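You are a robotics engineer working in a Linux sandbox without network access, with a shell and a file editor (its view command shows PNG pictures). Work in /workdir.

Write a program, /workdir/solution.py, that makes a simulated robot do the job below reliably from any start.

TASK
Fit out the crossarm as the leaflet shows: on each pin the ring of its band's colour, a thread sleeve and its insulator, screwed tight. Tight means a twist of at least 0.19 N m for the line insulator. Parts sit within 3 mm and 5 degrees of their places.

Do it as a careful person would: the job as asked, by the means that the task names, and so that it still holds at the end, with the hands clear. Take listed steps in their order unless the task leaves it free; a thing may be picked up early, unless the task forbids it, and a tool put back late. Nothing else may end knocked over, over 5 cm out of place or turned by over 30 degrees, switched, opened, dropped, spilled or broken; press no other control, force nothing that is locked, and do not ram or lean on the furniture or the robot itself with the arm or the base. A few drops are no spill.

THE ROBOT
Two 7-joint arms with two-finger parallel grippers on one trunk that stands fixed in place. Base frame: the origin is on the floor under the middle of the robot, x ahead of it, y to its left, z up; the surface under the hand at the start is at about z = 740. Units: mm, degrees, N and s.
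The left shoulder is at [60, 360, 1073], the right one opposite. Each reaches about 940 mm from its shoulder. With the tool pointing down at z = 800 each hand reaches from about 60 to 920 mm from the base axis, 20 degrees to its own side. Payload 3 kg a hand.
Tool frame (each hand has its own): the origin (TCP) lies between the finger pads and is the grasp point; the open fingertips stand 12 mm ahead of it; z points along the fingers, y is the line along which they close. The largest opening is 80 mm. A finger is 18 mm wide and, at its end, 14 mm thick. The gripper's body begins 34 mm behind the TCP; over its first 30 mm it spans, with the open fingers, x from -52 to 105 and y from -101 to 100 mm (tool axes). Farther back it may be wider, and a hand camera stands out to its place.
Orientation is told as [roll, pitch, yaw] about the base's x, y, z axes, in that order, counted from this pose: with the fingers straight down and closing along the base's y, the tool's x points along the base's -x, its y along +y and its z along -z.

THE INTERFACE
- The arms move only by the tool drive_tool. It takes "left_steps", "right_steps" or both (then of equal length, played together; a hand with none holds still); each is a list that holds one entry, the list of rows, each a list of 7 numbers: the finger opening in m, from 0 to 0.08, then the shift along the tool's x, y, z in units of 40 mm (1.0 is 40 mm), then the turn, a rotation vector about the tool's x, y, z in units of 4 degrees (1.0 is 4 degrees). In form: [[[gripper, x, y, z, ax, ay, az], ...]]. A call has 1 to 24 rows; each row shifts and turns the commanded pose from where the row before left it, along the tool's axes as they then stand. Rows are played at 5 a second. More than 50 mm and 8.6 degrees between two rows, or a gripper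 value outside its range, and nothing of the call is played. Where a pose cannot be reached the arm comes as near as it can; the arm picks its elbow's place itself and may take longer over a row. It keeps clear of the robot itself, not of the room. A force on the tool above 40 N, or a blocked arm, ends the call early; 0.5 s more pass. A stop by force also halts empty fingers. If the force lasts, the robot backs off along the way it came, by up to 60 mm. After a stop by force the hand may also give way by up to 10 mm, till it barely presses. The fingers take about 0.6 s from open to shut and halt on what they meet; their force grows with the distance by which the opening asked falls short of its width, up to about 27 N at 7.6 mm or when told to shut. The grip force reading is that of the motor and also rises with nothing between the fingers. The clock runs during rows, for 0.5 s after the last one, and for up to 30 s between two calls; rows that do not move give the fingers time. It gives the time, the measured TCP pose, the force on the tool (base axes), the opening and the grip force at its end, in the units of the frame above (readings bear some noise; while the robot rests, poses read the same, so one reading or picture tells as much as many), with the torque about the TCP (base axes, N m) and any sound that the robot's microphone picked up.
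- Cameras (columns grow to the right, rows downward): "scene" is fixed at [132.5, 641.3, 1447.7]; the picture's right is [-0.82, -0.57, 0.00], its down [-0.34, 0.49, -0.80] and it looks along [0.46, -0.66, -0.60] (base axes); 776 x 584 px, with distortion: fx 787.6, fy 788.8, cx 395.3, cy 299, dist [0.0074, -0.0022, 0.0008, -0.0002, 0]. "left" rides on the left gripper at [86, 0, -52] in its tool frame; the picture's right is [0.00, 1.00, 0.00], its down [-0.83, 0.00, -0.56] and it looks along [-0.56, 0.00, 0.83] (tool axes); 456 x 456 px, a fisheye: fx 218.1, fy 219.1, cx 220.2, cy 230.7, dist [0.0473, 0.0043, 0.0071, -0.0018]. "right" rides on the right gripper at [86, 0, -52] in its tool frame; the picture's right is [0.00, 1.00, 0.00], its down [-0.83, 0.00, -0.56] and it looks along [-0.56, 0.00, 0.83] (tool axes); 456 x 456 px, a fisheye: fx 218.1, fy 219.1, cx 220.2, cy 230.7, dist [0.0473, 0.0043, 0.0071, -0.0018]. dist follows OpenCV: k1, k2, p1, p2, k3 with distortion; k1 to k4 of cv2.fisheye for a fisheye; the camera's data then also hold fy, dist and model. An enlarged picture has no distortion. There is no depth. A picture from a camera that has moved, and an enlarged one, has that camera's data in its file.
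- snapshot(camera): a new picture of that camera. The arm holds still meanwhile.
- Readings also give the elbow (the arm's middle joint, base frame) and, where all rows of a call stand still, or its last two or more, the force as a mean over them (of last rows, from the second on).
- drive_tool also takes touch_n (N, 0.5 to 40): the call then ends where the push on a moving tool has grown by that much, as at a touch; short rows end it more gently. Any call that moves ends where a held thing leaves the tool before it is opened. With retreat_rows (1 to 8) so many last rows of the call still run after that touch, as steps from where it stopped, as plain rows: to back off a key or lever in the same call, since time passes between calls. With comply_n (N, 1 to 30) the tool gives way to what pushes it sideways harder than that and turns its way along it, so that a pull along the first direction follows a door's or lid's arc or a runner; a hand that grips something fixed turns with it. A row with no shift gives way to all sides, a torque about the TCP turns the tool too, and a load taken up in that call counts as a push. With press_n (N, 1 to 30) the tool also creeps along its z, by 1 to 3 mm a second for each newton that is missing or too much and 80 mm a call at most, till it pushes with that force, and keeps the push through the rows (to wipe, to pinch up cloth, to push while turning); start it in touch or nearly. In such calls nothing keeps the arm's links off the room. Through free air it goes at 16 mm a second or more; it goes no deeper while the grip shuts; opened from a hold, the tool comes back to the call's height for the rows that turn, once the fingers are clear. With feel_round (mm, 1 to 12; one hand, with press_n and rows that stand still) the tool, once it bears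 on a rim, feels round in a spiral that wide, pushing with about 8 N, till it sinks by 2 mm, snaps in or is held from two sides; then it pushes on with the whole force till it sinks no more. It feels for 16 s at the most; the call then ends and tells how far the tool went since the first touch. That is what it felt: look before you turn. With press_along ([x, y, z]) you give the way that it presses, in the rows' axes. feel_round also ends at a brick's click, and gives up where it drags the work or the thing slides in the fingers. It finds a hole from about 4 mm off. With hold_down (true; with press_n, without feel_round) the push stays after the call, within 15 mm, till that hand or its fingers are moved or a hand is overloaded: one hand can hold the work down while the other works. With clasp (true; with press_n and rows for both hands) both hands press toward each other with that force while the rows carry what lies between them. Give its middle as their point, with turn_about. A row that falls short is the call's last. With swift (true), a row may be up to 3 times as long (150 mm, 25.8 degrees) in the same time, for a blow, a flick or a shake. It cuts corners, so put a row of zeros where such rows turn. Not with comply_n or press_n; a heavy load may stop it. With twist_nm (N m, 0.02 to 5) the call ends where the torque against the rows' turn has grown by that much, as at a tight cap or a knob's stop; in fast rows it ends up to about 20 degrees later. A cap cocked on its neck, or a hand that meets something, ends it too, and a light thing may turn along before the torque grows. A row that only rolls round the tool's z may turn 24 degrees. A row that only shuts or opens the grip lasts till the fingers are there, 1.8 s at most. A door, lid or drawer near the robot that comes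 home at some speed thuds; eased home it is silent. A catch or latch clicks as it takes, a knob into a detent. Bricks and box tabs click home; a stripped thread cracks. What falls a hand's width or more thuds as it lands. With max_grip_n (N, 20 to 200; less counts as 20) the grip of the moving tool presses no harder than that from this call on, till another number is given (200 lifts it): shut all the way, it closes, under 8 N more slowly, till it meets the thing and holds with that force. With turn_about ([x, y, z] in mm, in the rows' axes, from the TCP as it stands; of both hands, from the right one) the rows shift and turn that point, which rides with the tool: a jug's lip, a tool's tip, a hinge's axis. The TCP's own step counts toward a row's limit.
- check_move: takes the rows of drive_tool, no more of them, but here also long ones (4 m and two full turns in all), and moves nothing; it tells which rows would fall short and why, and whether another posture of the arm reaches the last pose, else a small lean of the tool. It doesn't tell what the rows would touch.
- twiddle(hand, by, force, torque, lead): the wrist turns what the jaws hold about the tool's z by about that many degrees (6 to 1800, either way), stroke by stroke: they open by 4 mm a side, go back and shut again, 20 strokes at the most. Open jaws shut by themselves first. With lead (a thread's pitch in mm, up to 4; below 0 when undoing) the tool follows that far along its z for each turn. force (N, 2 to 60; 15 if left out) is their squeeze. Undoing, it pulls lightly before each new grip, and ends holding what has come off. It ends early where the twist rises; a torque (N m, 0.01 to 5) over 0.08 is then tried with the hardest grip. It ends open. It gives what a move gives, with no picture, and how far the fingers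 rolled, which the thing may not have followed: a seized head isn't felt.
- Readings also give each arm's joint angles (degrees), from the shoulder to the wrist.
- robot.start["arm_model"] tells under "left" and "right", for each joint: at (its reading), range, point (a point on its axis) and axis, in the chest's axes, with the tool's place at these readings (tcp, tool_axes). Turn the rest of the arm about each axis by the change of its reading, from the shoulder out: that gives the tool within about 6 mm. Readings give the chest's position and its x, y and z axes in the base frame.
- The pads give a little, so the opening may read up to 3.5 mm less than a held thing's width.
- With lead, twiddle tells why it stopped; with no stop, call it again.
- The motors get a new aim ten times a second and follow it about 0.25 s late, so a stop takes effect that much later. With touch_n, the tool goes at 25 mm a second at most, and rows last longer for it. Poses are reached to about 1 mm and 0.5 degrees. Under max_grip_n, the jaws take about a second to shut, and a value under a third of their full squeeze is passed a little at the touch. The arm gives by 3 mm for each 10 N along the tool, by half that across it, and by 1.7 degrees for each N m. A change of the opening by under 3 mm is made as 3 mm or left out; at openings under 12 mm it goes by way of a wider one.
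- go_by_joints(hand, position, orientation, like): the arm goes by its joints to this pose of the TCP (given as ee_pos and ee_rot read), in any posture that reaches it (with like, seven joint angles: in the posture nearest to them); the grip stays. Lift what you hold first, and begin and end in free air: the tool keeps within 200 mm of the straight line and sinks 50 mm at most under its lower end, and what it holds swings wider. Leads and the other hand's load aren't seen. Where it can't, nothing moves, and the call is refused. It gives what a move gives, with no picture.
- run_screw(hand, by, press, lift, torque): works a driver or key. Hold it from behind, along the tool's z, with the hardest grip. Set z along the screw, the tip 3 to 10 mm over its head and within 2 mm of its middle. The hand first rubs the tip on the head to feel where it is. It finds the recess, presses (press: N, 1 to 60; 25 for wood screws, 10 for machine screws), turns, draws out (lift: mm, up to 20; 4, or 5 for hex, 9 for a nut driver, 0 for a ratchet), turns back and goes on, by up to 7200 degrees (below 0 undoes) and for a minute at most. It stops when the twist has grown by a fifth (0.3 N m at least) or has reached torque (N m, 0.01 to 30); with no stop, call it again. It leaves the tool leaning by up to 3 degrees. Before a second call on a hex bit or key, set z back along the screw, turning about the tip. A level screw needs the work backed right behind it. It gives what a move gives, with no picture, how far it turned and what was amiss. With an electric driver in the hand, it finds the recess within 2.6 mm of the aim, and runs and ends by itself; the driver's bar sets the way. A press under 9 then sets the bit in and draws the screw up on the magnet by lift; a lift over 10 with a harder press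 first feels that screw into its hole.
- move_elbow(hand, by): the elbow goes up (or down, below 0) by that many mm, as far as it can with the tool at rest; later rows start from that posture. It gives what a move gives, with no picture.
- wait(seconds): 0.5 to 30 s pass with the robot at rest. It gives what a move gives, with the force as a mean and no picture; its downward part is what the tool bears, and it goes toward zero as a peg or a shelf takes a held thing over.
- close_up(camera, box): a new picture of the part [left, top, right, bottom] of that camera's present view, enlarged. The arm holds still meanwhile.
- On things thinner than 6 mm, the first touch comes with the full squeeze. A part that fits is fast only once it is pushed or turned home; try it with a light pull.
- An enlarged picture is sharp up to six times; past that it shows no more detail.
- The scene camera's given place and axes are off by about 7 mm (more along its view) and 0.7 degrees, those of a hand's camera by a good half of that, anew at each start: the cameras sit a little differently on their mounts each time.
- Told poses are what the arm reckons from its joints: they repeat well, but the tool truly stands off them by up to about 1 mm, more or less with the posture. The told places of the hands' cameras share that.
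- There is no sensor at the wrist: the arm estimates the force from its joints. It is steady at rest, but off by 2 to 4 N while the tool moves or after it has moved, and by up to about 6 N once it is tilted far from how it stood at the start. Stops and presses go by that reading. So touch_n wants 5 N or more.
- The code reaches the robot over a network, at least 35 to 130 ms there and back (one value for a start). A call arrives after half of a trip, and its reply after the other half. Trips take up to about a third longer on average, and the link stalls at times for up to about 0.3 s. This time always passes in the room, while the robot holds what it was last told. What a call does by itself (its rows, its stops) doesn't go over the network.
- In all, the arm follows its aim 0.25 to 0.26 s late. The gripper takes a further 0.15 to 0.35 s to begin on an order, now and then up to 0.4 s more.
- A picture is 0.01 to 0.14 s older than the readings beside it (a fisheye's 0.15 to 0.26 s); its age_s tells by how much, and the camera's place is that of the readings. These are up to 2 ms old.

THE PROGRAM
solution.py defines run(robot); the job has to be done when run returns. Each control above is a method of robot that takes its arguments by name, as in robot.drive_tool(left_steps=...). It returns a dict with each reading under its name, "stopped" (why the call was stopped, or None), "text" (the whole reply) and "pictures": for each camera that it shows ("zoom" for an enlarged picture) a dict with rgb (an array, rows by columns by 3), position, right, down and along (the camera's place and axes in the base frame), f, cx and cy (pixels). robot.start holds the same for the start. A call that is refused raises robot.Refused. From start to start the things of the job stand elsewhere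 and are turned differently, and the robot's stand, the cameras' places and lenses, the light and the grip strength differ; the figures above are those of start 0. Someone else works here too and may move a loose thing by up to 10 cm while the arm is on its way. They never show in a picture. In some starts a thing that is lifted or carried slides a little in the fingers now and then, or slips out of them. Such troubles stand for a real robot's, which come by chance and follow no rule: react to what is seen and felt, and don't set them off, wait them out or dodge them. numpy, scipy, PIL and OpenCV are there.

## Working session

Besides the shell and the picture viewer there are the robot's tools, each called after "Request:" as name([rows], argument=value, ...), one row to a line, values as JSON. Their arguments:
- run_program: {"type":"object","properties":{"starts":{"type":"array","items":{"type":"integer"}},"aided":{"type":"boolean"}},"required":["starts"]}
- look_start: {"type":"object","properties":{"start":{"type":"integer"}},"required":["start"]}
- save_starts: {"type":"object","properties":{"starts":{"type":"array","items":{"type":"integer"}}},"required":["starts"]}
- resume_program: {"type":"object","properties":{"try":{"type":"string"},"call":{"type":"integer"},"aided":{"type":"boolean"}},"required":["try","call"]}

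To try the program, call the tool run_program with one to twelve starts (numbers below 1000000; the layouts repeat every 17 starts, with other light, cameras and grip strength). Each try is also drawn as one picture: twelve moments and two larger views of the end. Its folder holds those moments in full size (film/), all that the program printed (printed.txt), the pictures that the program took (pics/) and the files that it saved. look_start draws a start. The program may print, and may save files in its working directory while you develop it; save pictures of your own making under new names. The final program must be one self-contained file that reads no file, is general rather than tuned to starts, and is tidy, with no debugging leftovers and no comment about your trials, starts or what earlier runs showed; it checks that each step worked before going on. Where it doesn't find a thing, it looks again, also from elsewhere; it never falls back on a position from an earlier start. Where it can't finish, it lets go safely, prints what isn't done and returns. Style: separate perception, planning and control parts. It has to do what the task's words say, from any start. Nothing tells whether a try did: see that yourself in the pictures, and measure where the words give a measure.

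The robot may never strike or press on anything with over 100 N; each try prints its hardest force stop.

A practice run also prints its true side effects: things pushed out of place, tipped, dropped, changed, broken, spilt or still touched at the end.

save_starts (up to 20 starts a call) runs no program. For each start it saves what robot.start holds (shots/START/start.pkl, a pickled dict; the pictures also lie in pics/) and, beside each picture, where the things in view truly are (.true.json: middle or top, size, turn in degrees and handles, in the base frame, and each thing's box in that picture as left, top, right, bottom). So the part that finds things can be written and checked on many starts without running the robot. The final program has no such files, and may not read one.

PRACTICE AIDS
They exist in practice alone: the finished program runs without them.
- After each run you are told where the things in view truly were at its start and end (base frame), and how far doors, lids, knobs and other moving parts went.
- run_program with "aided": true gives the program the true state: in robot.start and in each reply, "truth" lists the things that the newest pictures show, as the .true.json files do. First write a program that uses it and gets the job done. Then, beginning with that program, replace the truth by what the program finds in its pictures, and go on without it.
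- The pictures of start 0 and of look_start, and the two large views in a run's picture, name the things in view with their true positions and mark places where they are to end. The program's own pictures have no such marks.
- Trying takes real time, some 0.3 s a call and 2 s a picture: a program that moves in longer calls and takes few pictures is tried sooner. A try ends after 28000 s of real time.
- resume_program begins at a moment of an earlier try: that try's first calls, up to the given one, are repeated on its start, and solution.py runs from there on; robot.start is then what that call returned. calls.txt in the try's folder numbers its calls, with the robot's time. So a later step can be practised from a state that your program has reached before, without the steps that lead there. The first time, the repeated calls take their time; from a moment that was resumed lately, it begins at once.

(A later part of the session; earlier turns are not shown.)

```bash
cd /workdir/dev; cat src/a_model.py src/b_view.py
```

```text
"""Fit out the crossarm: a ring, a thread sleeve and an insulator on each pin.

Parts of this file: the job's model, perception, planning, control, the job.
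Units are mm, degrees, N and N m; places are in the base frame.
"""
import itertools
from contextlib import suppress
from dataclasses import dataclass, field, replace
from functools import cached_property, lru_cache

import cv2
import numpy as np
from scipy.optimize import least_squares
from scipy.spatial.transform import Rotation
from scipy.stats import qmc

# ============================================================================
# Model: what the leaflet asks for, and the shapes of the things and the hand
# ============================================================================

HANDS = ("left", "right")
BAND_COLOURS = ("yellow", "green", "red", "blue")
INSULATOR_FOR = {"yellow": "brown", "green": "brown", "red": "brown", "blue": "white"}
KIND_OF = {**dict.fromkeys(BAND_COLOURS, "ring"), "orange": "sleeve",
           "brown": "insulator", "white": "insulator"}
STEPS = ("ring", "sleeve", "insulator")

UP = np.array([0.0, 0.0, 1.0])
TABLE_Z = 740.0
BAR_BOTTOM, BAR_TOP, NUT_TOP, PIN_STEP, PIN_TOP = TABLE_Z + np.array([12, 52, 58, 109, 140.0])
BAR_HALF_WIDTH, BAND_HALF_LENGTH, BAR_OVERHANG, PIN_SPACING = 20.0, 34.0, 45.0, 200.0
LEAFLET_HALF_WIDTH, LEAFLET_LEAN, LEAFLET_HEIGHT, LEAFLET_DEPTH = 210.0, 125.0, 265.0, 193.0

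# Round parts as convex pieces, each a list of (radius, height over the foot).
PROFILE = {
    "ring": [[(17, 0), (18, 1), (18, 15), (17, 16)]],
    "sleeve": [[(10, 0), (10.4, 1), (10.4, 27), (9, 31)]],
    "insulator": [[(37, 0), (39.5, 4.5), (39, 16), (33, 33.5), (20, 46)],
                  [(20, 46), (20, 56)],
                  [(20, 56), (25, 61), (25, 72), (21, 80.5), (11, 85)]],
}
HEIGHT = {"ring": 16.0, "sleeve": 31.0, "insulator": 85.0}
RADIUS = {"ring": 18.0, "sleeve": 10.5, "insulator": 40.0}
GRIP_WIDTH = {"ring": 36.0, "sleeve": 21.0, "insulator": 50.0}
SEAT_Z = {"ring": NUT_TOP, "sleeve": PIN_TOP - 28.0, "insulator": PIN_TOP - 57.0}
RESTING_TILTS = {"ring": (0, 90), "sleeve": (0, 90, 180), "insulator": (0, 104, 180)}
RING_HOLE, THREAD_PITCH, THREAD_LENGTH = 9.0, 4.0, 12.0

TOOL_DOWN = np.diag([-1.0, 1.0, -1.0])
FINGER_TIP, PALM, CAMERA_IN_TOOL = 12.0, 34.0, (86.0, 0.0, -52.0)


def unit(vector):
    return vector / np.linalg.norm(vector)


def turn(axis, degrees):
    return Rotation.from_rotvec(np.radians(degrees) * np.asarray(axis, float)).as_matrix()


def angle_between(a, b):
    return np.degrees(np.arccos(np.clip(unit(a) @ unit(b), -1, 1)))


def heading(degrees):
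    return np.array([np.cos(np.radians(degrees)), np.sin(np.radians(degrees)), 0.0])


def bearing(vector):
    return np.degrees(np.arctan2(vector[1], vector[0]))


def wrap(degrees):
    return (degrees + 180.0) % 360.0 - 180.0


def at_height(point, z):
    return np.array([point[0], point[1], z], float)


def shortest_turn(a, b):
    """The least rotation that takes direction a to direction b."""
    axis = np.cross(a, b)
    if np.linalg.norm(axis) < 1e-9:
        return np.eye(3) if a @ b > 0 else turn(unit(np.cross(a, [0.6, 0.8, 0.1])), 180)
    return turn(unit(axis), angle_between(a, b))


@dataclass(frozen=True, eq=False)
class Pose:
    """A frame: its origin, and its axes as the columns of a matrix."""
    origin: np.ndarray
    axes: np.ndarray = field(default_factory=lambda: np.eye(3))

    def apply(self, points):
        return np.asarray(points, float) @ self.axes.T + self.origin

    def local(self, points):
        return (np.asarray(points, float) - self.origin) @ self.axes

    def __matmul__(self, other):
        return Pose(self.apply(other.origin), self.axes @ other.axes)

    def inverse(self):
        return Pose(-self.origin @ self.axes, self.axes.T)

    def shifted(self, by):
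        return Pose(self.origin + by, self.axes)

    def at_height(self, z):
        return Pose(at_height(self.origin, z), self.axes)

    @property
    def axis(self):
        return self.axes[:, 2]


def angle_apart(one, other):
    """The angle of the turn from one pose to another."""
    return np.degrees(np.arccos(np.clip((np.sum(one.axes * other.axes) - 1) / 2, -1, 1)))


def box_corners(low, high):
    return np.array(list(itertools.product(*zip(low, high))), float)


def lathe(profile, sides=48):
    a = np.linspace(0, 2 * np.pi, sides, endpoint=False)
    return np.vstack([np.c_[r * np.cos(a), r * np.sin(a), np.full(sides, z)] for r, z in profile])


SHAPE = {kind: [lathe(piece) for piece in pieces] for kind, pieces in PROFILE.items()}
NUT_SHAPE = lathe([(14.5, BAR_TOP - TABLE_Z), (14.5, NUT_TOP + 1.2 - TABLE_Z)], 6) @ turn(UP, 30)
PIN_SHAPE = [lathe([(r, z - TABLE_Z) for r, z in piece]) for piece in (
    [(8, NUT_TOP), (8, PIN_STEP), (6.5, PIN_STEP + 3)],
    [(6.5, PIN_STEP + 3), (6.5, PIN_TOP - 2), (5, PIN_TOP)])]


def finger_boxes(opening):
    """The fingers as boxes (low corner, high corner) in the tool frame."""
    half = opening / 2
    one = [((-9, half, -6), (9, half + 14, FINGER_TIP)),
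           ((-10, half + 5, -18), (10, half + 21, -6)),
           ((-11, half + 8, -PALM), (11, half + 27, -18))]
    return one + [((lo[0], -hi[1], lo[2]), (hi[0], -lo[1], hi[2])) for lo, hi in one]


BODY_BOXES = [((-20, -105, -85), (20, 105, -PALM)),      # palm
              ((-32, -105, -150), (32, 105, -85)),       # back of the hand
              ((-45, -45, -190), (45, 45, -105)),        # flange
              ((-53, -16, -86), (-20, 16, -44)),         # box beside the palm
              ((72, -13, -80), (98, 13, -48)),           # camera
              ((98, -13, -80), (106, 13, -59)),
              ((20, -6, -100), (72, 6, -68))]            # camera stalk


def resting(kind, place, tilt=0.0, direction=0.0):
    """A part's pose on the table: its middle over the place, its top tilted toward the direction."""
    axes = turn(UP, direction) @ turn([0, 1, 0], tilt)
    lowest = min((piece @ axes[2]).min() for piece in SHAPE[kind])
    return Pose(at_height(place - axes[:, 2] * HEIGHT[kind] / 2, TABLE_Z - lowest), axes)


@dataclass(eq=False)
class Part:
    """A loose part. Its frame has the origin at its foot and z along its axis."""
    colour: str
    pose: Pose
    quality: float = 1.0

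    @property
    def kind(self):
        return KIND_OF[self.colour]

    @property
    def middle(self):
        return self.pose.apply([0, 0, HEIGHT[self.kind] / 2])

    @property
    def lies(self):
        return abs(self.pose.axis[2]) < 0.7

    def pieces(self):
        return [self.pose.apply(piece) for piece in SHAPE[self.kind]]

    def reversed(self):
        return replace(self, pose=self.pose @ Pose(UP * HEIGHT[self.kind], turn([0, 1, 0], 180)))


@dataclass(eq=False)
class Pin:
    """A pin. Its frame lies on the table under it, with x along the crossarm."""
    colour: str
    pose: Pose
    seen_by: dict = field(default_factory=dict)
    mounted: list = field(default_factory=list)     # the kinds of part that were put on it
    done: list = field(default_factory=list)        # those that were then found to sit right

    def place(self, hand=None):
        """Where the pin stands as that hand reckons it."""
        return self.seen_by.get(hand, self.pose).origin

    def colour_for(self, kind):
        return {"ring": self.colour, "sleeve": "orange", "insulator": INSULATOR_FOR[self.colour]}[kind]

    def pieces(self):
        on_pin = [piece + UP * (SEAT_Z[kind] - TABLE_Z) for kind in self.mounted for piece in SHAPE[kind]]
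        return [self.pose.apply(piece) for piece in [NUT_SHAPE, *PIN_SHAPE, *on_pin]]


@dataclass(eq=False)
class Bench:
    """All that is known to be on the table."""
    pins: list
    leaflet: Pose = None
    parts: list = field(default_factory=list)

    @property
    def bar(self):
        """The crossarm's frame: on the table under its middle, x along it."""
        ends = self.pins[0].pose.origin, self.pins[-1].pose.origin
        return Pose(at_height(np.mean(ends, 0), TABLE_Z), turn(UP, bearing(ends[1] - ends[0])))

    def bar_boxes(self):
        """The crossarm's tube and its two feet, in its own frame."""
        half = 1.5 * PIN_SPACING + BAR_OVERHANG
        boxes = [((-half, -BAR_HALF_WIDTH, BAR_BOTTOM - TABLE_Z), (half, BAR_HALF_WIDTH, BAR_TOP - TABLE_Z))]
        for x in (-PIN_SPACING, PIN_SPACING):
            boxes += [((x - 24, -42, 0), (x + 24, 42, 16)), ((x - 16, -26, 0), (x + 16, 26, 42))]
        return boxes

    def fixed_pieces(self, but=None):
        pieces = [self.bar.apply(box_corners(*box)) for box in self.bar_boxes()]
        pieces += [piece for pin in self.pins if pin is not but for piece in pin.pieces()]
        if self.leaflet is not None:
            levels = np.linspace(0, 1, 23)
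            for pair in zip(levels, levels[1:]):
                pieces.append(self.leaflet.apply(
                    [(x, y, share * LEAFLET_HEIGHT) for y in (-LEAFLET_HALF_WIDTH, LEAFLET_HALF_WIDTH) for share in pair
                     for x in (share * LEAFLET_LEAN, LEAFLET_DEPTH + share * (LEAFLET_LEAN - LEAFLET_DEPTH))]))
        return pieces

    def pieces(self, *but):
        """The convex pieces of all things but these pins and parts."""
        pin = next((thing for thing in but if thing in self.pins), None)
        return self.fixed_pieces(pin) + [piece for part in self.parts if part not in but for piece in part.pieces()]

    def still_loose(self, colour):
        """How many parts of a colour are not fitted yet."""
        return sum(pin.colour_for(KIND_OF[colour]) == colour and KIND_OF[colour] not in pin.done for pin in self.pins)


# ============================================================================
# Perception
# ============================================================================

def ramp(value, zero, one):
    return np.clip((value - zero) / (one - zero), 0, 1)


# How much a pixel looks like a material, from 0 to 1. a is log(red / green),
# b is log(green / blue) and v is log(brightness), all relative to the table.
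LOOKS_LIKE = {
    "yellow": lambda a, b, v: np.minimum(ramp(b, 0.15, 0.5), ramp(np.abs(a) - 0.15 * b, 0.2, 0.08)),
    "green": lambda a, b, v: np.minimum(ramp(a, -0.13, -0.35), ramp(b, -0.2, -0.05)),
    "blue": lambda a, b, v: ramp(b + 0.4 * a, -0.35, -0.6) * (a < 0.05) * (b < -0.3),
    "red": lambda a, b, v: np.minimum(ramp(a, 0.15, 0.45), np.maximum(
        ramp(b - 0.45 * a, -0.2, -0.3), ramp(v + 0.3 * a, -0.25, -0.1) * (b < 0.03))),
    "orange": lambda a, b, v: np.minimum.reduce([ramp(a - 0.15 * b, 0.08, 0.26), ramp(b, 0.05, 0.2), np.maximum(
        ramp(v + 1.2 * a, 0.15, 0.35), ramp(b, 0.45, 0.6))]),
    "brown": lambda a, b, v: np.minimum.reduce([ramp(a, 0.1, 0.26), ramp(v + 1.2 * a, 0.45, 0.25),
                                                ramp(b, 0.65, 0.5), ramp(b - 0.45 * a, -0.35, -0.25)]),
    "white": lambda a, b, v: np.minimum.reduce([ramp(b + 0.2 * np.maximum(v, -0.4), -0.03, -0.11),
                                                ramp(b, -0.45, -0.35), ramp(np.abs(a + 0.04), 0.2, 0.12),
                                                ramp(v, -1.0, -0.75)]),
}


def sample(image, pixels):
    """Bilinear look-up at an array of (column, row)."""
    flat = np.asarray(pixels, np.float32).reshape(-1, 2)
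    if not len(flat):
        return np.zeros(np.shape(pixels)[:-1] + image.shape[2:], image.dtype)
    rows = np.resize(flat, (-(-len(flat) // 512), 512, 2))
    out = cv2.remap(image, rows, None, cv2.INTER_LINEAR, borderMode=cv2.BORDER_REPLICATE)
    return out.reshape(-1, *image.shape[2:])[:len(flat)].reshape(np.shape(pixels)[:-1] + image.shape[2:])


class View:
    """A picture with its camera. mount corrects where the camera sits (shift, turn)."""

    def __init__(self, picture, tool=None, opening=0.0, mount=np.zeros(6), table_colour=None):
        self.picture, self.tool, self.opening = picture, tool, opening
        self.rgb = picture["rgb"]
        self.size = np.array(self.rgb.shape[1::-1])
        self.fisheye = picture.get("model") == "fisheye"
        self.focal = np.array([picture["f"], picture.get("fy", picture["f"])])
        self.centre = np.array([picture["cx"], picture["cy"]])
        axes = np.array([picture["right"], picture["down"], picture["along"]], float).T
        self.told = Pose(np.array(picture["position"], float), Rotation.from_matrix(axes).as_matrix())
        self.set_mount(mount)
        self._looks = {}
        self.table_colour = self._measure_table() if table_colour is None else table_colour

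    def set_mount(self, mount):
        self.camera = self.told @ Pose(mount[:3], Rotation.from_rotvec(mount[3:], degrees=True).as_matrix())

    def _bend(self, angle):
        k = self.picture["dist"]
        return angle * (1 + k[0] * angle ** 2 + k[1] * angle ** 4 + k[2] * angle ** 6 + k[3] * angle ** 8)

    def project(self, points):
        seen = self.camera.local(points)
        if self.fisheye:
            off = np.maximum(np.hypot(seen[..., 0], seen[..., 1]), 1e-9)
            scale = self._bend(np.minimum(np.arctan2(off, seen[..., 2]), 1.7)) / off
        else:
            scale = 1 / np.maximum(seen[..., 2], 1.0)
        return seen[..., :2] * scale[..., None] * self.focal + self.centre

    def on_level(self, pixels, z):
        """Where the rays of these pixels meet the level z."""
        flat = (np.asarray(pixels, float) - self.centre) / self.focal
        if self.fisheye:
            off = np.maximum(np.linalg.norm(flat, axis=-1, keepdims=True), 1e-9)
            angles = np.linspace(0, 1.5, 300)
            flat = flat * np.tan(np.interp(off, self._bend(angles), angles)) / off
        rays = np.concatenate([flat, np.ones_like(flat[..., :1])], -1) @ self.camera.axes.T
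        return self.camera.origin + rays * (z - self.camera.origin[2]) / np.minimum(rays[..., 2:], -1e-3)

    def pixels_per_mm(self, point):
        return self.focal[0] / np.linalg.norm(point - self.camera.origin)

    @cached_property
    def smooth(self):
        return cv2.GaussianBlur(self.rgb.astype(np.float32), (0, 0), 0.6 if "model" in self.picture else 1.0)

    @cached_property
    def _log_colour(self):
        logs = np.log(self.smooth + 6)
        return np.stack([logs[..., 0] - logs[..., 1], logs[..., 1] - logs[..., 2], logs.max(-1)], -1)

    @cached_property
    def chroma(self):
        return np.ptp(np.log(self.smooth + 6), axis=-1)

    def _measure_table(self):
        """The table's colour, as the commonest beige where the table should be."""
        grid = np.mgrid[250:900:12, -550:550:12].reshape(2, -1).T
        pixels = self.project(np.c_[grid, np.full(len(grid), TABLE_Z)])
        colours = sample(self._log_colour, pixels[self.shows(pixels)])
        beige = colours[(np.abs(colours[:, 0] - 0.11) < 0.17) & (np.abs(colours[:, 1] - 0.28) < 0.2)]
        if len(beige) < 50:
            return np.array([0.11, 0.27, 5.0])
        bright = beige[beige[:, 2] > np.percentile(beige[:, 2], 25)]
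        return np.median(bright[bright[:, 1] > np.percentile(bright[:, 1], 25)], 0)

    def looks_like(self, material):
        if material not in self._looks:
            relative = np.moveaxis(self._log_colour - self.table_colour, -1, 0)
            self._looks[material] = LOOKS_LIKE[material](*relative).astype(np.float32)
        return self._looks[material]

    def hull(self, piece):
        """The outline of a convex piece; long edges bend in a fisheye, so they are divided."""
        if self.fisheye and len(piece) <= 12:
            t = np.linspace(0, 1, 13)[:, None, None, None]
            piece = (piece[:, None] * t + piece[None] * (1 - t)).reshape(-1, 3)
        if not self.fisheye:
            piece = self._in_front(piece)
        if len(piece) < 3:
            return np.zeros((0, 2), np.float32)
        return cv2.convexHull(np.clip(self.project(piece), -2e4, 2e4).astype(np.float32))[:, 0]

    def _in_front(self, piece, near=15.0):
        """The part of a convex piece that lies before the camera."""
        depth = self.camera.local(piece)[:, 2] - near
        before, behind = depth > 0, depth <= 0
        if not behind.any() or len(piece) > 12:
            return piece[before]
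        share = depth[before, None] / (depth[before, None] - depth[None, behind])
        cuts = piece[before, None] + share[..., None] * (piece[None, behind] - piece[before, None])
        return np.vstack([piece[before], cuts.reshape(-1, 3)])

    def silhouette(self, pieces, grow=0):
        mask = np.zeros(self.rgb.shape[:2], np.uint8)
        for piece in pieces:
            for slab in self._slabs(piece):
                hull = self.hull(slab)
                if len(hull):
                    cv2.fillConvexPoly(mask, np.round(hull * 8).astype(np.int32), 1, shift=3)
        if grow:
            mask = cv2.dilate(mask, cv2.getStructuringElement(cv2.MORPH_ELLIPSE, (2 * grow + 1,) * 2))
        return mask > 0

    def _slabs(self, piece):
        """A long prism looks concave in a fisheye: cut it into short ones."""
        if not self.fisheye or len(piece) not in (6, 8):
            return [piece]
        one, other = np.split(piece, 2)
        cuts = [one + t * (other - one) for t in np.linspace(0, 1, 2 + int(np.linalg.norm(other[0] - one[0]) / 60))]
        return [np.vstack(pair) for pair in zip(cuts, cuts[1:])]

    @cached_property
    def blind(self):
        """Pixels outside the lens's circle or covered by the camera's own hand."""
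        mask = np.zeros(self.rgb.shape[:2], bool)
        if self.fisheye:
            rows, columns = np.indices(mask.shape)
            mask |= np.hypot(columns - self.centre[0], rows - self.centre[1]) > 1.19 * self.focal[0]
        if self.tool is not None:
            boxes = finger_boxes(self.opening) + [((-19, y, -60), (19, y + 34, -PALM)) for y in range(-102, 102, 34)]
            mask |= self.silhouette([self.tool.apply(box_corners(*box)) for box in boxes], grow=4)
        return mask

    def shows(self, pixels, hidden=None):
        hidden = self.blind if hidden is None else hidden | self.blind
        index = np.round(np.clip(pixels, 0, self.size - 1)).astype(int)
        return np.all((pixels >= 1) & (pixels <= self.size - 2), -1) & ~hidden[index[..., 1], index[..., 0]]

    def share(self, material, points, hidden=None):
        """How much the visible ones of these points look like the material, and how many are visible."""
        pixels = self.project(points)
        visible = self.shows(pixels, hidden)
        total = (sample(self.looks_like(material), pixels) * visible).sum(-1)
        return total / np.maximum(visible.sum(-1), 1), visible.mean(-1)


def level_grid(xs, ys, z):
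    x, y = np.meshgrid(xs, ys, indexing="ij")
    return np.stack([x, y, np.full(x.shape, z)], -1)


def level_map(views, material, grid):
    """How much each point of a grid looks like the material, as a mean over the views."""
    total, count = np.zeros(grid.shape[:-1]), np.zeros(grid.shape[:-1])
    for view in views:
        pixels = view.project(grid)
        weight = view.shows(pixels) * (np.linalg.norm(grid - view.camera.origin, axis=-1) / 400) ** -3
        total += weight * sample(view.looks_like(material), pixels)
        count += weight
    return (total / np.maximum(count, 0.15)).astype(np.float32)


def peaks(score, grid, count, least, apart):
    """The highest spots of a score over a grid, as (point, score), at least so many cells apart."""
    score, found = score.copy(), []
    while len(found) < count and score.max() > least:
        i, j = np.unravel_index(score.argmax(), score.shape)
        near = np.s_[max(i - apart // 2, 0):i + apart // 2 + 1, max(j - apart // 2, 0):j + apart // 2 + 1]
        weight = np.maximum(score[near] - 0.7 * score[i, j], 0)[..., None]
        found.append(((grid[near] * weight).sum((0, 1)) / weight.sum(), score[i, j]))
        cv2.circle(score, (int(j), int(i)), apart, 0, -1)
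    return found


def find_pins(views):
    """The four pins, in their order along the crossarm, from its coloured bands; or None."""
    grid = level_grid(np.arange(250, 1000, 4.0), np.arange(-750, 750, 4.0), BAR_TOP)
    options = []
    for colour in BAND_COLOURS:
        seen = level_map(views, colour, grid)
        score = cv2.blur(seen, (17, 11)) - cv2.blur(seen, (35, 35))
        options.append([(colour, *peak) for peak in peaks(score, grid, 6, 0.2, 12)])
    best, best_cost = None, np.inf
    for bands in itertools.product(*options):
        points = np.array([point for _, point, _ in bands])
        middle = points.mean(0)
        along = np.linalg.svd(points - middle)[2][0]
        along *= -1 if along[1] > 0 else 1
        order = np.argsort(points @ along)
        ideal = middle + (np.arange(4)[:, None] - 1.5) * PIN_SPACING * along
        misfit = np.linalg.norm(points[order] - ideal, axis=1).max()
        cost = misfit - 20 * sum(score for _, _, score in bands)
        if misfit < 20 and cost < best_cost:
            best_cost = cost
            best = [Pin(bands[k][0], Pose(at_height(point, TABLE_Z), turn(UP, bearing(along))))
                    for k, point in zip(order, ideal)]
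    return best


def find_leaflet(views, bar):
    """The leaflet's frame (middle of its front foot, x toward its back); or None."""
    away = bar.axes[:, 1] * np.sign(bar.axes[0, 1])
    across = np.linspace(-1, 1, 15) * (LEAFLET_HALF_WIDTH - 6)
    paper = np.array([(LEAFLET_LEAN * z / LEAFLET_HEIGHT, y, z) for z in (6, 14, 45) for y in across])
    around = np.array([(x, y, 0) for x in (-7, -16) for y in across]
                      + [(x, side * (LEAFLET_HALF_WIDTH + gap), 0)
                         for x in (-4, 4) for side in (-1, 1) for gap in (6, 14, 22)])
    facing = [view for view in views if np.linalg.norm((view.camera.origin - bar.origin)[:2]) < 300]
    centre, best = np.array([230.0, 0, 0]), 0.0
    for spans, steps in (((140, 220, 16), (8, 20, 4)), ((8, 20, 4), (2, 4, 1))):
        tries = centre + np.array(list(itertools.product(
            *[np.arange(-span, span + 1, step) for span, step in zip(spans, steps)])))
        origins = bar.origin + tries[:, :1] * away + tries[:, 1:2] * bar.axes[:, 0]
        axes = Rotation.from_euler("z", bearing(away) + tries[:, 2:], degrees=True).as_matrix()
        score, count = np.zeros(len(tries)), np.zeros(len(tries))
        for view in facing:
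            white, seen = view.share("white", origins[:, None] + paper @ axes.transpose(0, 2, 1))
            beside, _ = view.share("white", origins[:, None] + around @ axes.transpose(0, 2, 1))
            score += seen * (white - beside)
            count += seen
        score /= np.maximum(count, 1.0)
        k = score.argmax()
        centre, best, pose = tries[k], score[k], Pose(origins[k], axes[k])
    return pose if best > 0.35 else None
```

```bash
cd /workdir/dev; cat src/c_edges.py src/c_parts.py
```

```text
def outline(view, pose, shape, count=90):
    """Points on the silhouette of a shape, in its own frame, and their outward normals in the picture."""
    pieces = [pose.apply(piece) for piece in shape]
    points, normals = [], []
    for piece, placed in zip(shape, pieces):
        pixels = view.project(placed)
        loop = cv2.convexHull(pixels.astype(np.float32), returnPoints=False)[:, 0]
        loop = np.append(loop, loop[0])
        sides = np.diff(pixels[loop], axis=0)
        lengths = np.maximum(np.linalg.norm(sides, axis=1), 1e-9)
        at = (np.arange(count) + 0.5) * lengths.sum() / count
        k = np.minimum(np.searchsorted(np.cumsum(lengths), at), len(lengths) - 1)
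        short = ((np.cumsum(lengths)[k] - at) / lengths[k])[:, None]
        points.append(piece[loop[k]] * short + piece[loop[k + 1]] * (1 - short))
        normals.append(sides[k, ::-1] * [1, -1] / lengths[k, None])
    points, normals = np.vstack(points), np.vstack(normals)
    if len(shape) == 1:
        return points, normals
    outer = view.shows(view.project(pose.apply(points)) + 2 * normals, view.silhouette(pieces))
    return points[outer], normals[outer]


@dataclass(eq=False)
class Edges:
    """Points on a thing's outline, in its own frame, and where one view shows them."""
    view: View
    points: np.ndarray
    normals: np.ndarray
    found: np.ndarray
    scale: float
    sought: int

    def misses(self, pose):
        """By how many mm the thing's outline would miss these edges in that pose."""
        return ((self.view.project(pose.apply(self.points)) - self.found) * self.normals).sum(1) / self.scale


def best_shift(view, pixels, normals, material, reach, depth, hidden=None):
    """The shift within reach at which the material lies inside an outline and ends at it."""
    steps = np.linspace(-reach, reach, 2 * int(reach / depth * 1.5) + 3)
    shifts = np.stack(np.meshgrid(steps, steps), -1).reshape(-1, 1, 2)
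    inner, outer = pixels + shifts - depth * normals, pixels + shifts + depth * normals
    contrast = sample(view.looks_like(material), inner) - sample(view.looks_like(material), outer)
    visible = view.shows(inner, hidden) & view.shows(outer, hidden)
    return shifts[(contrast * visible).sum(1).argmax(), 0]


def trace(view, pose, points, normals, reach, material=None, hidden=None, search=0.0):
    """Seek the edges within reach mm of an outline, after shifting it by up to search mm as a whole."""
    pixels, scale = view.project(pose.apply(points)), view.pixels_per_mm(pose.apply(points).mean(0))
    if search:
        pixels = pixels + best_shift(view, pixels, normals, material, search * scale, max(2 * scale, 1.5), hidden)
    gap, reach = max(0.5 * scale, 2.0), max(reach * scale, 2.0)
    visible = view.shows(pixels + gap * normals, hidden) & view.shows(pixels - gap * normals, hidden)
    pixels, points, normals = pixels[visible], points[visible], normals[visible]
    offsets = np.arange(-reach, reach + 0.25, 0.5)
    lines, across = pixels[:, None] + offsets[:, None] * normals[:, None], normals[:, None]
    strength = np.linalg.norm(sample(view.smooth, lines + across) - sample(view.smooth, lines - across), axis=-1)
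    if material:
        looks = view.looks_like(material)
        strength *= ramp(sample(looks, lines - gap * across) - sample(looks, lines + gap * across), 0.05, 0.4)
    peak, top = strength.argmax(1), strength.max(1, keepdims=True, initial=1e-6)
    weight = np.maximum(strength - 0.6 * top, 0) * (np.abs(np.arange(len(offsets)) - peak[:, None]) <= 4)
    offset = (weight @ offsets) / np.maximum(weight.sum(1), 1e-9)
    good = (top[:, 0] > 5) & (peak > 0) & (peak < len(offsets) - 1)
    return Edges(view, points[good], normals[good], (pixels + offset[:, None] * normals)[good], scale, len(points))


def fit(misses, spread, start, slack):
    """Robust least squares. spread is how far each unknown is expected to lie from zero."""
    def residuals(unknowns):
        miss = misses(unknowns)
        return np.r_[miss / np.sqrt(slack ** 2 + np.abs(miss) * slack + 0.25 * miss ** 2), unknowns / spread]
    return least_squares(residuals, start, x_scale=spread, max_nfev=30).x


def band_outline(view, pin_pose):
    """The ends of a pin's band, and the side of it that is turned away from the camera."""
    top, far = BAR_TOP - TABLE_Z, -np.sign(pin_pose.local(view.camera.origin)[1])
    ends = [((end * BAND_HALF_LENGTH, y, top), (end, 0, 0)) for end in (-1, 1) for y in np.linspace(-15, 15, 16)]
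    side = [((x, far * (BAR_HALF_WIDTH - 0.6), top - 0.6), (0, far, 0)) for x in np.linspace(-31, 31, 32)]
    points, outward = np.array(ends + side).transpose(1, 0, 2)
    pixels = view.project(pin_pose.apply(points))
    along = view.project(pin_pose.apply(points + np.cross(outward, UP))) - pixels
    normals = along[:, ::-1] * [1, -1] / np.linalg.norm(along, axis=1, keepdims=True)
    outer = view.project(pin_pose.apply(points + outward)) - pixels
    return points, normals * np.sign((normals * outer).sum(1, keepdims=True))


def trace_pin(view, pin, pose, reach, search):
    """The edges of a bare pin's band and, once its place is nearly known, of its nut and shank."""
    steel = [pose.apply(piece) for piece in [NUT_SHAPE, *PIN_SHAPE]]
    scale = view.pixels_per_mm(at_height(pose.origin, BAR_TOP))
    hidden = None if search else view.silhouette(steel, grow=int(reach * scale))
    edges = [trace(view, pose, *band_outline(view, pose), reach, pin.colour, hidden, search)]
    if not search:
        edges.append(trace(view, pose, *outline(view, pose, [NUT_SHAPE, *PIN_SHAPE], 60), reach))
    return edges


def calibrate(looks, mount):
    """Fit a hand camera's mount and the pins' places to close views, given as (view, pin).

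    Returns the mount, each pin's pose as this hand reckons it, and the share of the edges that agree.
    """
    pins = list(dict.fromkeys(pin for _, pin in looks))

    def placed(unknowns):
        for view, _ in looks:
            view.set_mount(unknowns[:6])
        return {pin: pin.pose @ Pose(at_height(shift, 0), turn(UP, unknowns[6]))
                for pin, shift in zip(pins, unknowns[7:].reshape(-1, 2))}

    def misses(unknowns):
        poses = placed(unknowns)
        return np.concatenate([edges.misses(poses[pin]) for pin, edges in traced])

    spread = np.r_[[1.5] * 3, [0.15] * 3, 1.0, [10.0] * 2 * len(pins)]
    unknowns = np.r_[mount, np.zeros(1 + 2 * len(pins))]
    for reach, search, slack in ((3, 22, 1.0), (3, 5, 0.6), (2, 0, 0.4), (1.2, 0, 0.3)):
        poses = placed(unknowns)
        traced = [(pin, edges) for view, pin in looks for edges in trace_pin(view, pin, poses[pin], reach, search)]
        unknowns = fit(misses, spread, unknowns, slack)
    agree = (np.abs(misses(unknowns)) < 0.6).sum() / max(sum(edges.sought for _, edges in traced), 1)
    DBG("calibrate", unknowns, agree)
    return unknowns[:6], placed(unknowns), agree


def contrast(view, part, hidden):
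    """How well a part's colour ends at its outline, and which share of that outline is visible."""
    points, normals = outline(view, part.pose, SHAPE[part.kind], 40)
    pixels, depth = view.project(part.pose.apply(points)), max(2.5 * view.pixels_per_mm(part.middle), 1.5)
    inner, outer = pixels - depth * normals, pixels + depth * normals
    visible = view.shows(inner, hidden) & view.shows(outer, hidden)
    if not visible.any():
        return 0.0, 0.0
    looks = view.looks_like(part.colour)
    return (sample(looks, inner) - sample(looks, outer))[visible].mean(), visible.sum() / max(len(visible), 40)


def spot_part(view, colour, place, hidden):
    """The standing part near a place that fits a wide view best."""
    kind = KIND_OF[colour]
    part = Part(colour, resting(kind, place))
    points, normals = outline(view, part.pose, SHAPE[kind], 40)
    scale = view.pixels_per_mm(part.middle)
    shift = best_shift(view, view.project(part.pose.apply(points)), normals, colour,
                       (0.5 * RADIUS[kind] + 3) * scale, max(2.5 * scale, 1.5), hidden)
    part.pose = resting(kind, view.on_level(view.project(part.middle) + shift, part.middle[2]))
    sharp, visible = contrast(view, part, hidden)
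    part.quality = sharp * min(visible / 0.8, 1) * np.interp(scale, (0.3, 0.6, 1.2), (0.5, 0.9, 1))
    return part


def note_parts(bench, view):
    """Bring the bench's list of loose parts up to date with a wide view."""
    hidden, cell = view.silhouette(bench.fixed_pieces(), grow=3), 3.0
    for kind in STEPS[::-1]:
        grid = level_grid(np.arange(200, 1000, cell), np.arange(-720, 720, cell), TABLE_Z + HEIGHT[kind] / 2)
        pixels, size = view.project(grid), 2 * int(0.8 * RADIUS[kind] / cell) + 1
        usable = view.shows(pixels, hidden) & (np.linalg.norm(grid - view.camera.origin, axis=-1) < 620)
        covered = []
        for colour in (colour for colour in KIND_OF if KIND_OF[colour] == kind):
            seen = sample(view.looks_like(colour), pixels) * usable
            score = cv2.blur(seen, (size, size)) - cv2.blur(seen, (4 * size + 1, 4 * size + 1))
            found = [spot_part(view, colour, place, hidden) for place, _ in peaks(score, grid, 6, 0.25, size)]
            known = [part for part in bench.parts if part.colour == colour]
            for part in known:
                sharp, visible = contrast(view, part, hidden)
                if visible > 0.7 and view.pixels_per_mm(part.middle) > 0.5:
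                    part.quality = min(part.quality, sharp + 0.1)
            kept = []
            for part in sorted(found + known, key=lambda part: -part.quality):
                if part.quality > 0.2 and all(np.linalg.norm(part.middle - other.middle) > 1.7 * RADIUS[kind]
                                              for other in kept):
                    kept.append(part)
            kept = kept[:bench.still_loose(colour)]
            bench.parts = [part for part in bench.parts if part not in known] + kept
            covered += [piece for part in kept for piece in part.pieces()]
        if kind == "insulator":
            hidden = hidden | view.silhouette(covered, grow=1)


def fit_part(looks, colour, placed, spread, search):
    """Fit a part to close views, given as (view, hidden). placed(unknowns) is its pose."""
    shape, unknowns = SHAPE[KIND_OF[colour]], np.zeros(len(spread))

    def misses(unknowns):
        pose = placed(unknowns)
        return np.concatenate([edges.misses(pose) for edges in traced])

    for reach, shift, slack in ((3, search, 1.0), (3, 0, 0.6), (1.5, 0, 0.4)):
        pose = placed(unknowns)
        traced = [trace(view, pose, *outline(view, pose, shape), reach, colour, hidden, shift)
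                  for view, hidden in looks]
        unknowns = fit(misses, np.array(spread, float), unknowns, slack)
    tolerance = 0.5 + RADIUS[KIND_OF[colour]] / 60
    agree = (np.abs(misses(unknowns)) < tolerance).sum() / max(sum(edges.sought for edges in traced), 35 * len(looks))
    return Part(colour, placed(unknowns), agree)


def is_reversed(views, sleeve):
    """Whether a sleeve's open end is where its flat top is taken to be: the bore is shaded unevenly."""
    def facing(view):
        return unit(view.camera.origin - sleeve.middle) @ sleeve.pose.axis

    view = max(views, key=lambda view: abs(facing(view)))
    sees_top = facing(view) > 0
    disc = lathe([(radius, HEIGHT["sleeve"] * sees_top) for radius in (2, 4, 6)], 24)
    shade = np.log(sample(view.smooth, view.project(sleeve.pose.apply(disc)))[:, 0] + 6)
    slope = np.c_[disc[:, :2], np.ones(len(disc))]
    uneven = shade - slope @ np.linalg.lstsq(slope, shade, rcond=None)[0]
    DBG("bore", facing(view), round(float(shade.std() * 100), 1), round(float(uneven.std() * 100), 1))
    return (shade.std() > 0.065 and uneven.std() > 0.015) == sees_top


def fit_resting(looks, part, tilts, leaning=False):
    """The pose on the table that fits close views of a part best: with one of these tilts, or leaning near one."""
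    def fit_from(tilt, direction):
        return fit_part(looks, part.colour, lambda change: resting(
            part.kind, part.middle + at_height(change, 0), tilt + leaning * change[3], direction + change[2]),
            spread=(15, 15, 20, 15), search=0.5 * RADIUS[part.kind] + 6)

    starts = [(tilt, direction) for tilt in tilts for direction in (range(0, 360, 30) if tilt % 180 else [0])]
    return max(itertools.starmap(fit_from, starts), key=lambda fitted: fitted.quality)


def fit_fallen(looks, part):
    """The pose of a part that may stand, lie, or lean on something."""
    fitted = fit_resting(looks, part, RESTING_TILTS[part.kind])
    if fitted.quality < 0.65:
        leaning = fit_resting(looks, part, (60, 80, 100, 120), leaning=True)
        if leaning.quality > fitted.quality + 0.15:
            return leaning
    return fitted


def support(view, colour, pixels, normals, scale):
    """How clearly a part of this colour ends at an outline, for each of an array of outlines."""
    gap = max(0.6 * scale, 1.5) * normals
    inner, outer = sample(view.smooth, pixels - gap), sample(view.smooth, pixels + gap)
    step = np.linalg.norm(inner - outer, axis=-1) / (np.linalg.norm(inner + outer, axis=-1) / 2 + 25)
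    within, beyond = (sample(view.looks_like(colour), pixels + way * gap) for way in (-5, 2.5))
    visible = view.shows(pixels - 2 * gap) & view.shows(pixels + 2 * gap)
    clear = ramp(step, 0.03, 0.15) * (1 - 0.8 * beyond) * (0.5 + 0.5 * within)
    return (clear * visible).sum(-1) / (visible.sum(-1) + 8)


def best_match(view, colour, pose, shifts, doubt=0.0):
    """The part in this pose, moved by the shift that the view supports most once its doubt is taken off."""
    points, normals = outline(view, pose, SHAPE[KIND_OF[colour]], 50)
    pixels = view.project(pose.apply(points) + shifts[:, None])
    score = support(view, colour, pixels, normals, view.pixels_per_mm(Part(colour, pose).middle)) - doubt
    return Part(colour, pose.shifted(shifts[score.argmax()]), score.max())


def fit_held(view, held):
    """A held part in the tool's frame; the same one unless it has clearly slid or swung between the pads."""
    closing = view.tool.axes[:, 1]
    slides = np.array(list(itertools.product(np.arange(-3, 16.0), np.arange(-12, 13.0), (-0.7, 0, 0.7))))
    shifts = slides @ [-UP, np.cross(UP, closing), closing]
    matches = []
    for swing in range(-30, 31, 3):
        change = np.sqrt((slides[:, 0] / 6) ** 2 + (slides[:, 1] / 3) ** 2 + (swing / 8) ** 2)
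        pose = view.tool @ Pose(np.zeros(3), turn([0, 1, 0], swing)) @ held.pose
        matches.append(best_match(view, held.colour, pose, shifts, doubt=0.3 * change / (change + 2)))
    best = max(matches, key=lambda match: match.quality)
    unmoved = best_match(view, held.colour, view.tool @ held.pose, shifts[np.linalg.norm(shifts, axis=1) < 1.7])
    DBG("fit held", best.quality, unmoved.quality)
    if best.quality < max(unmoved.quality + 0.12, 0.25):
        return held
    return replace(best, pose=view.tool.inverse() @ best.pose)


def ring_height(view, colour, place):
    """How high the foot of a ring on a pin is, from the near rim of its hole; or None."""
    toward = bearing(view.camera.origin - place)
    rim = np.array([heading(toward + angle) for angle in np.linspace(-45, 45, 15)]) * RING_HOLE + 15 * UP
    heights = np.arange(BAR_TOP - 30, PIN_TOP - 16, 0.5)
    points = rim + np.array([at_height(place, z) for z in heights])[:, None]
    steel, ring = ([sample(view.chroma, view.project(points + way * dz * UP)) for dz in (1.5, 4, 7, 10)]
                   for way in (1, -1))
    step = (np.mean(ring, 0) - np.max(steel, 0)).mean(1) * view.share(colour, points - 5 * UP)[0]
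    height = heights[step.argmax()] if step.max() > 0.12 else 0
    DBG("ring step", step.max(), height)
    return height if height > BAR_TOP - 4 else None


def height_on_pin(view, colour, place):
    """How high the foot of a part on a pin is; None if the view shows no such part there."""
    kind, play = KIND_OF[colour], (-1.2, -0.6, 0, 0.6, 1.2)
    if kind == "ring":
        return ring_height(view, colour, place)
    matches = []
    for z in np.arange(SEAT_Z[kind] - 4, PIN_TOP + 4, 8):
        shifts = np.array(list(itertools.product(play, play, np.arange(-4, 4, 0.5))))
        matches.append(best_match(view, colour, Pose(at_height(place, z)), shifts,
                                  doubt=0.03 * np.linalg.norm(shifts[:, :2], axis=1)))
    best = max(matches, key=lambda match: match.quality)
    DBG("on pin q", best.quality)
    return best.pose.origin[2] if best.quality > 0.38 else None
```

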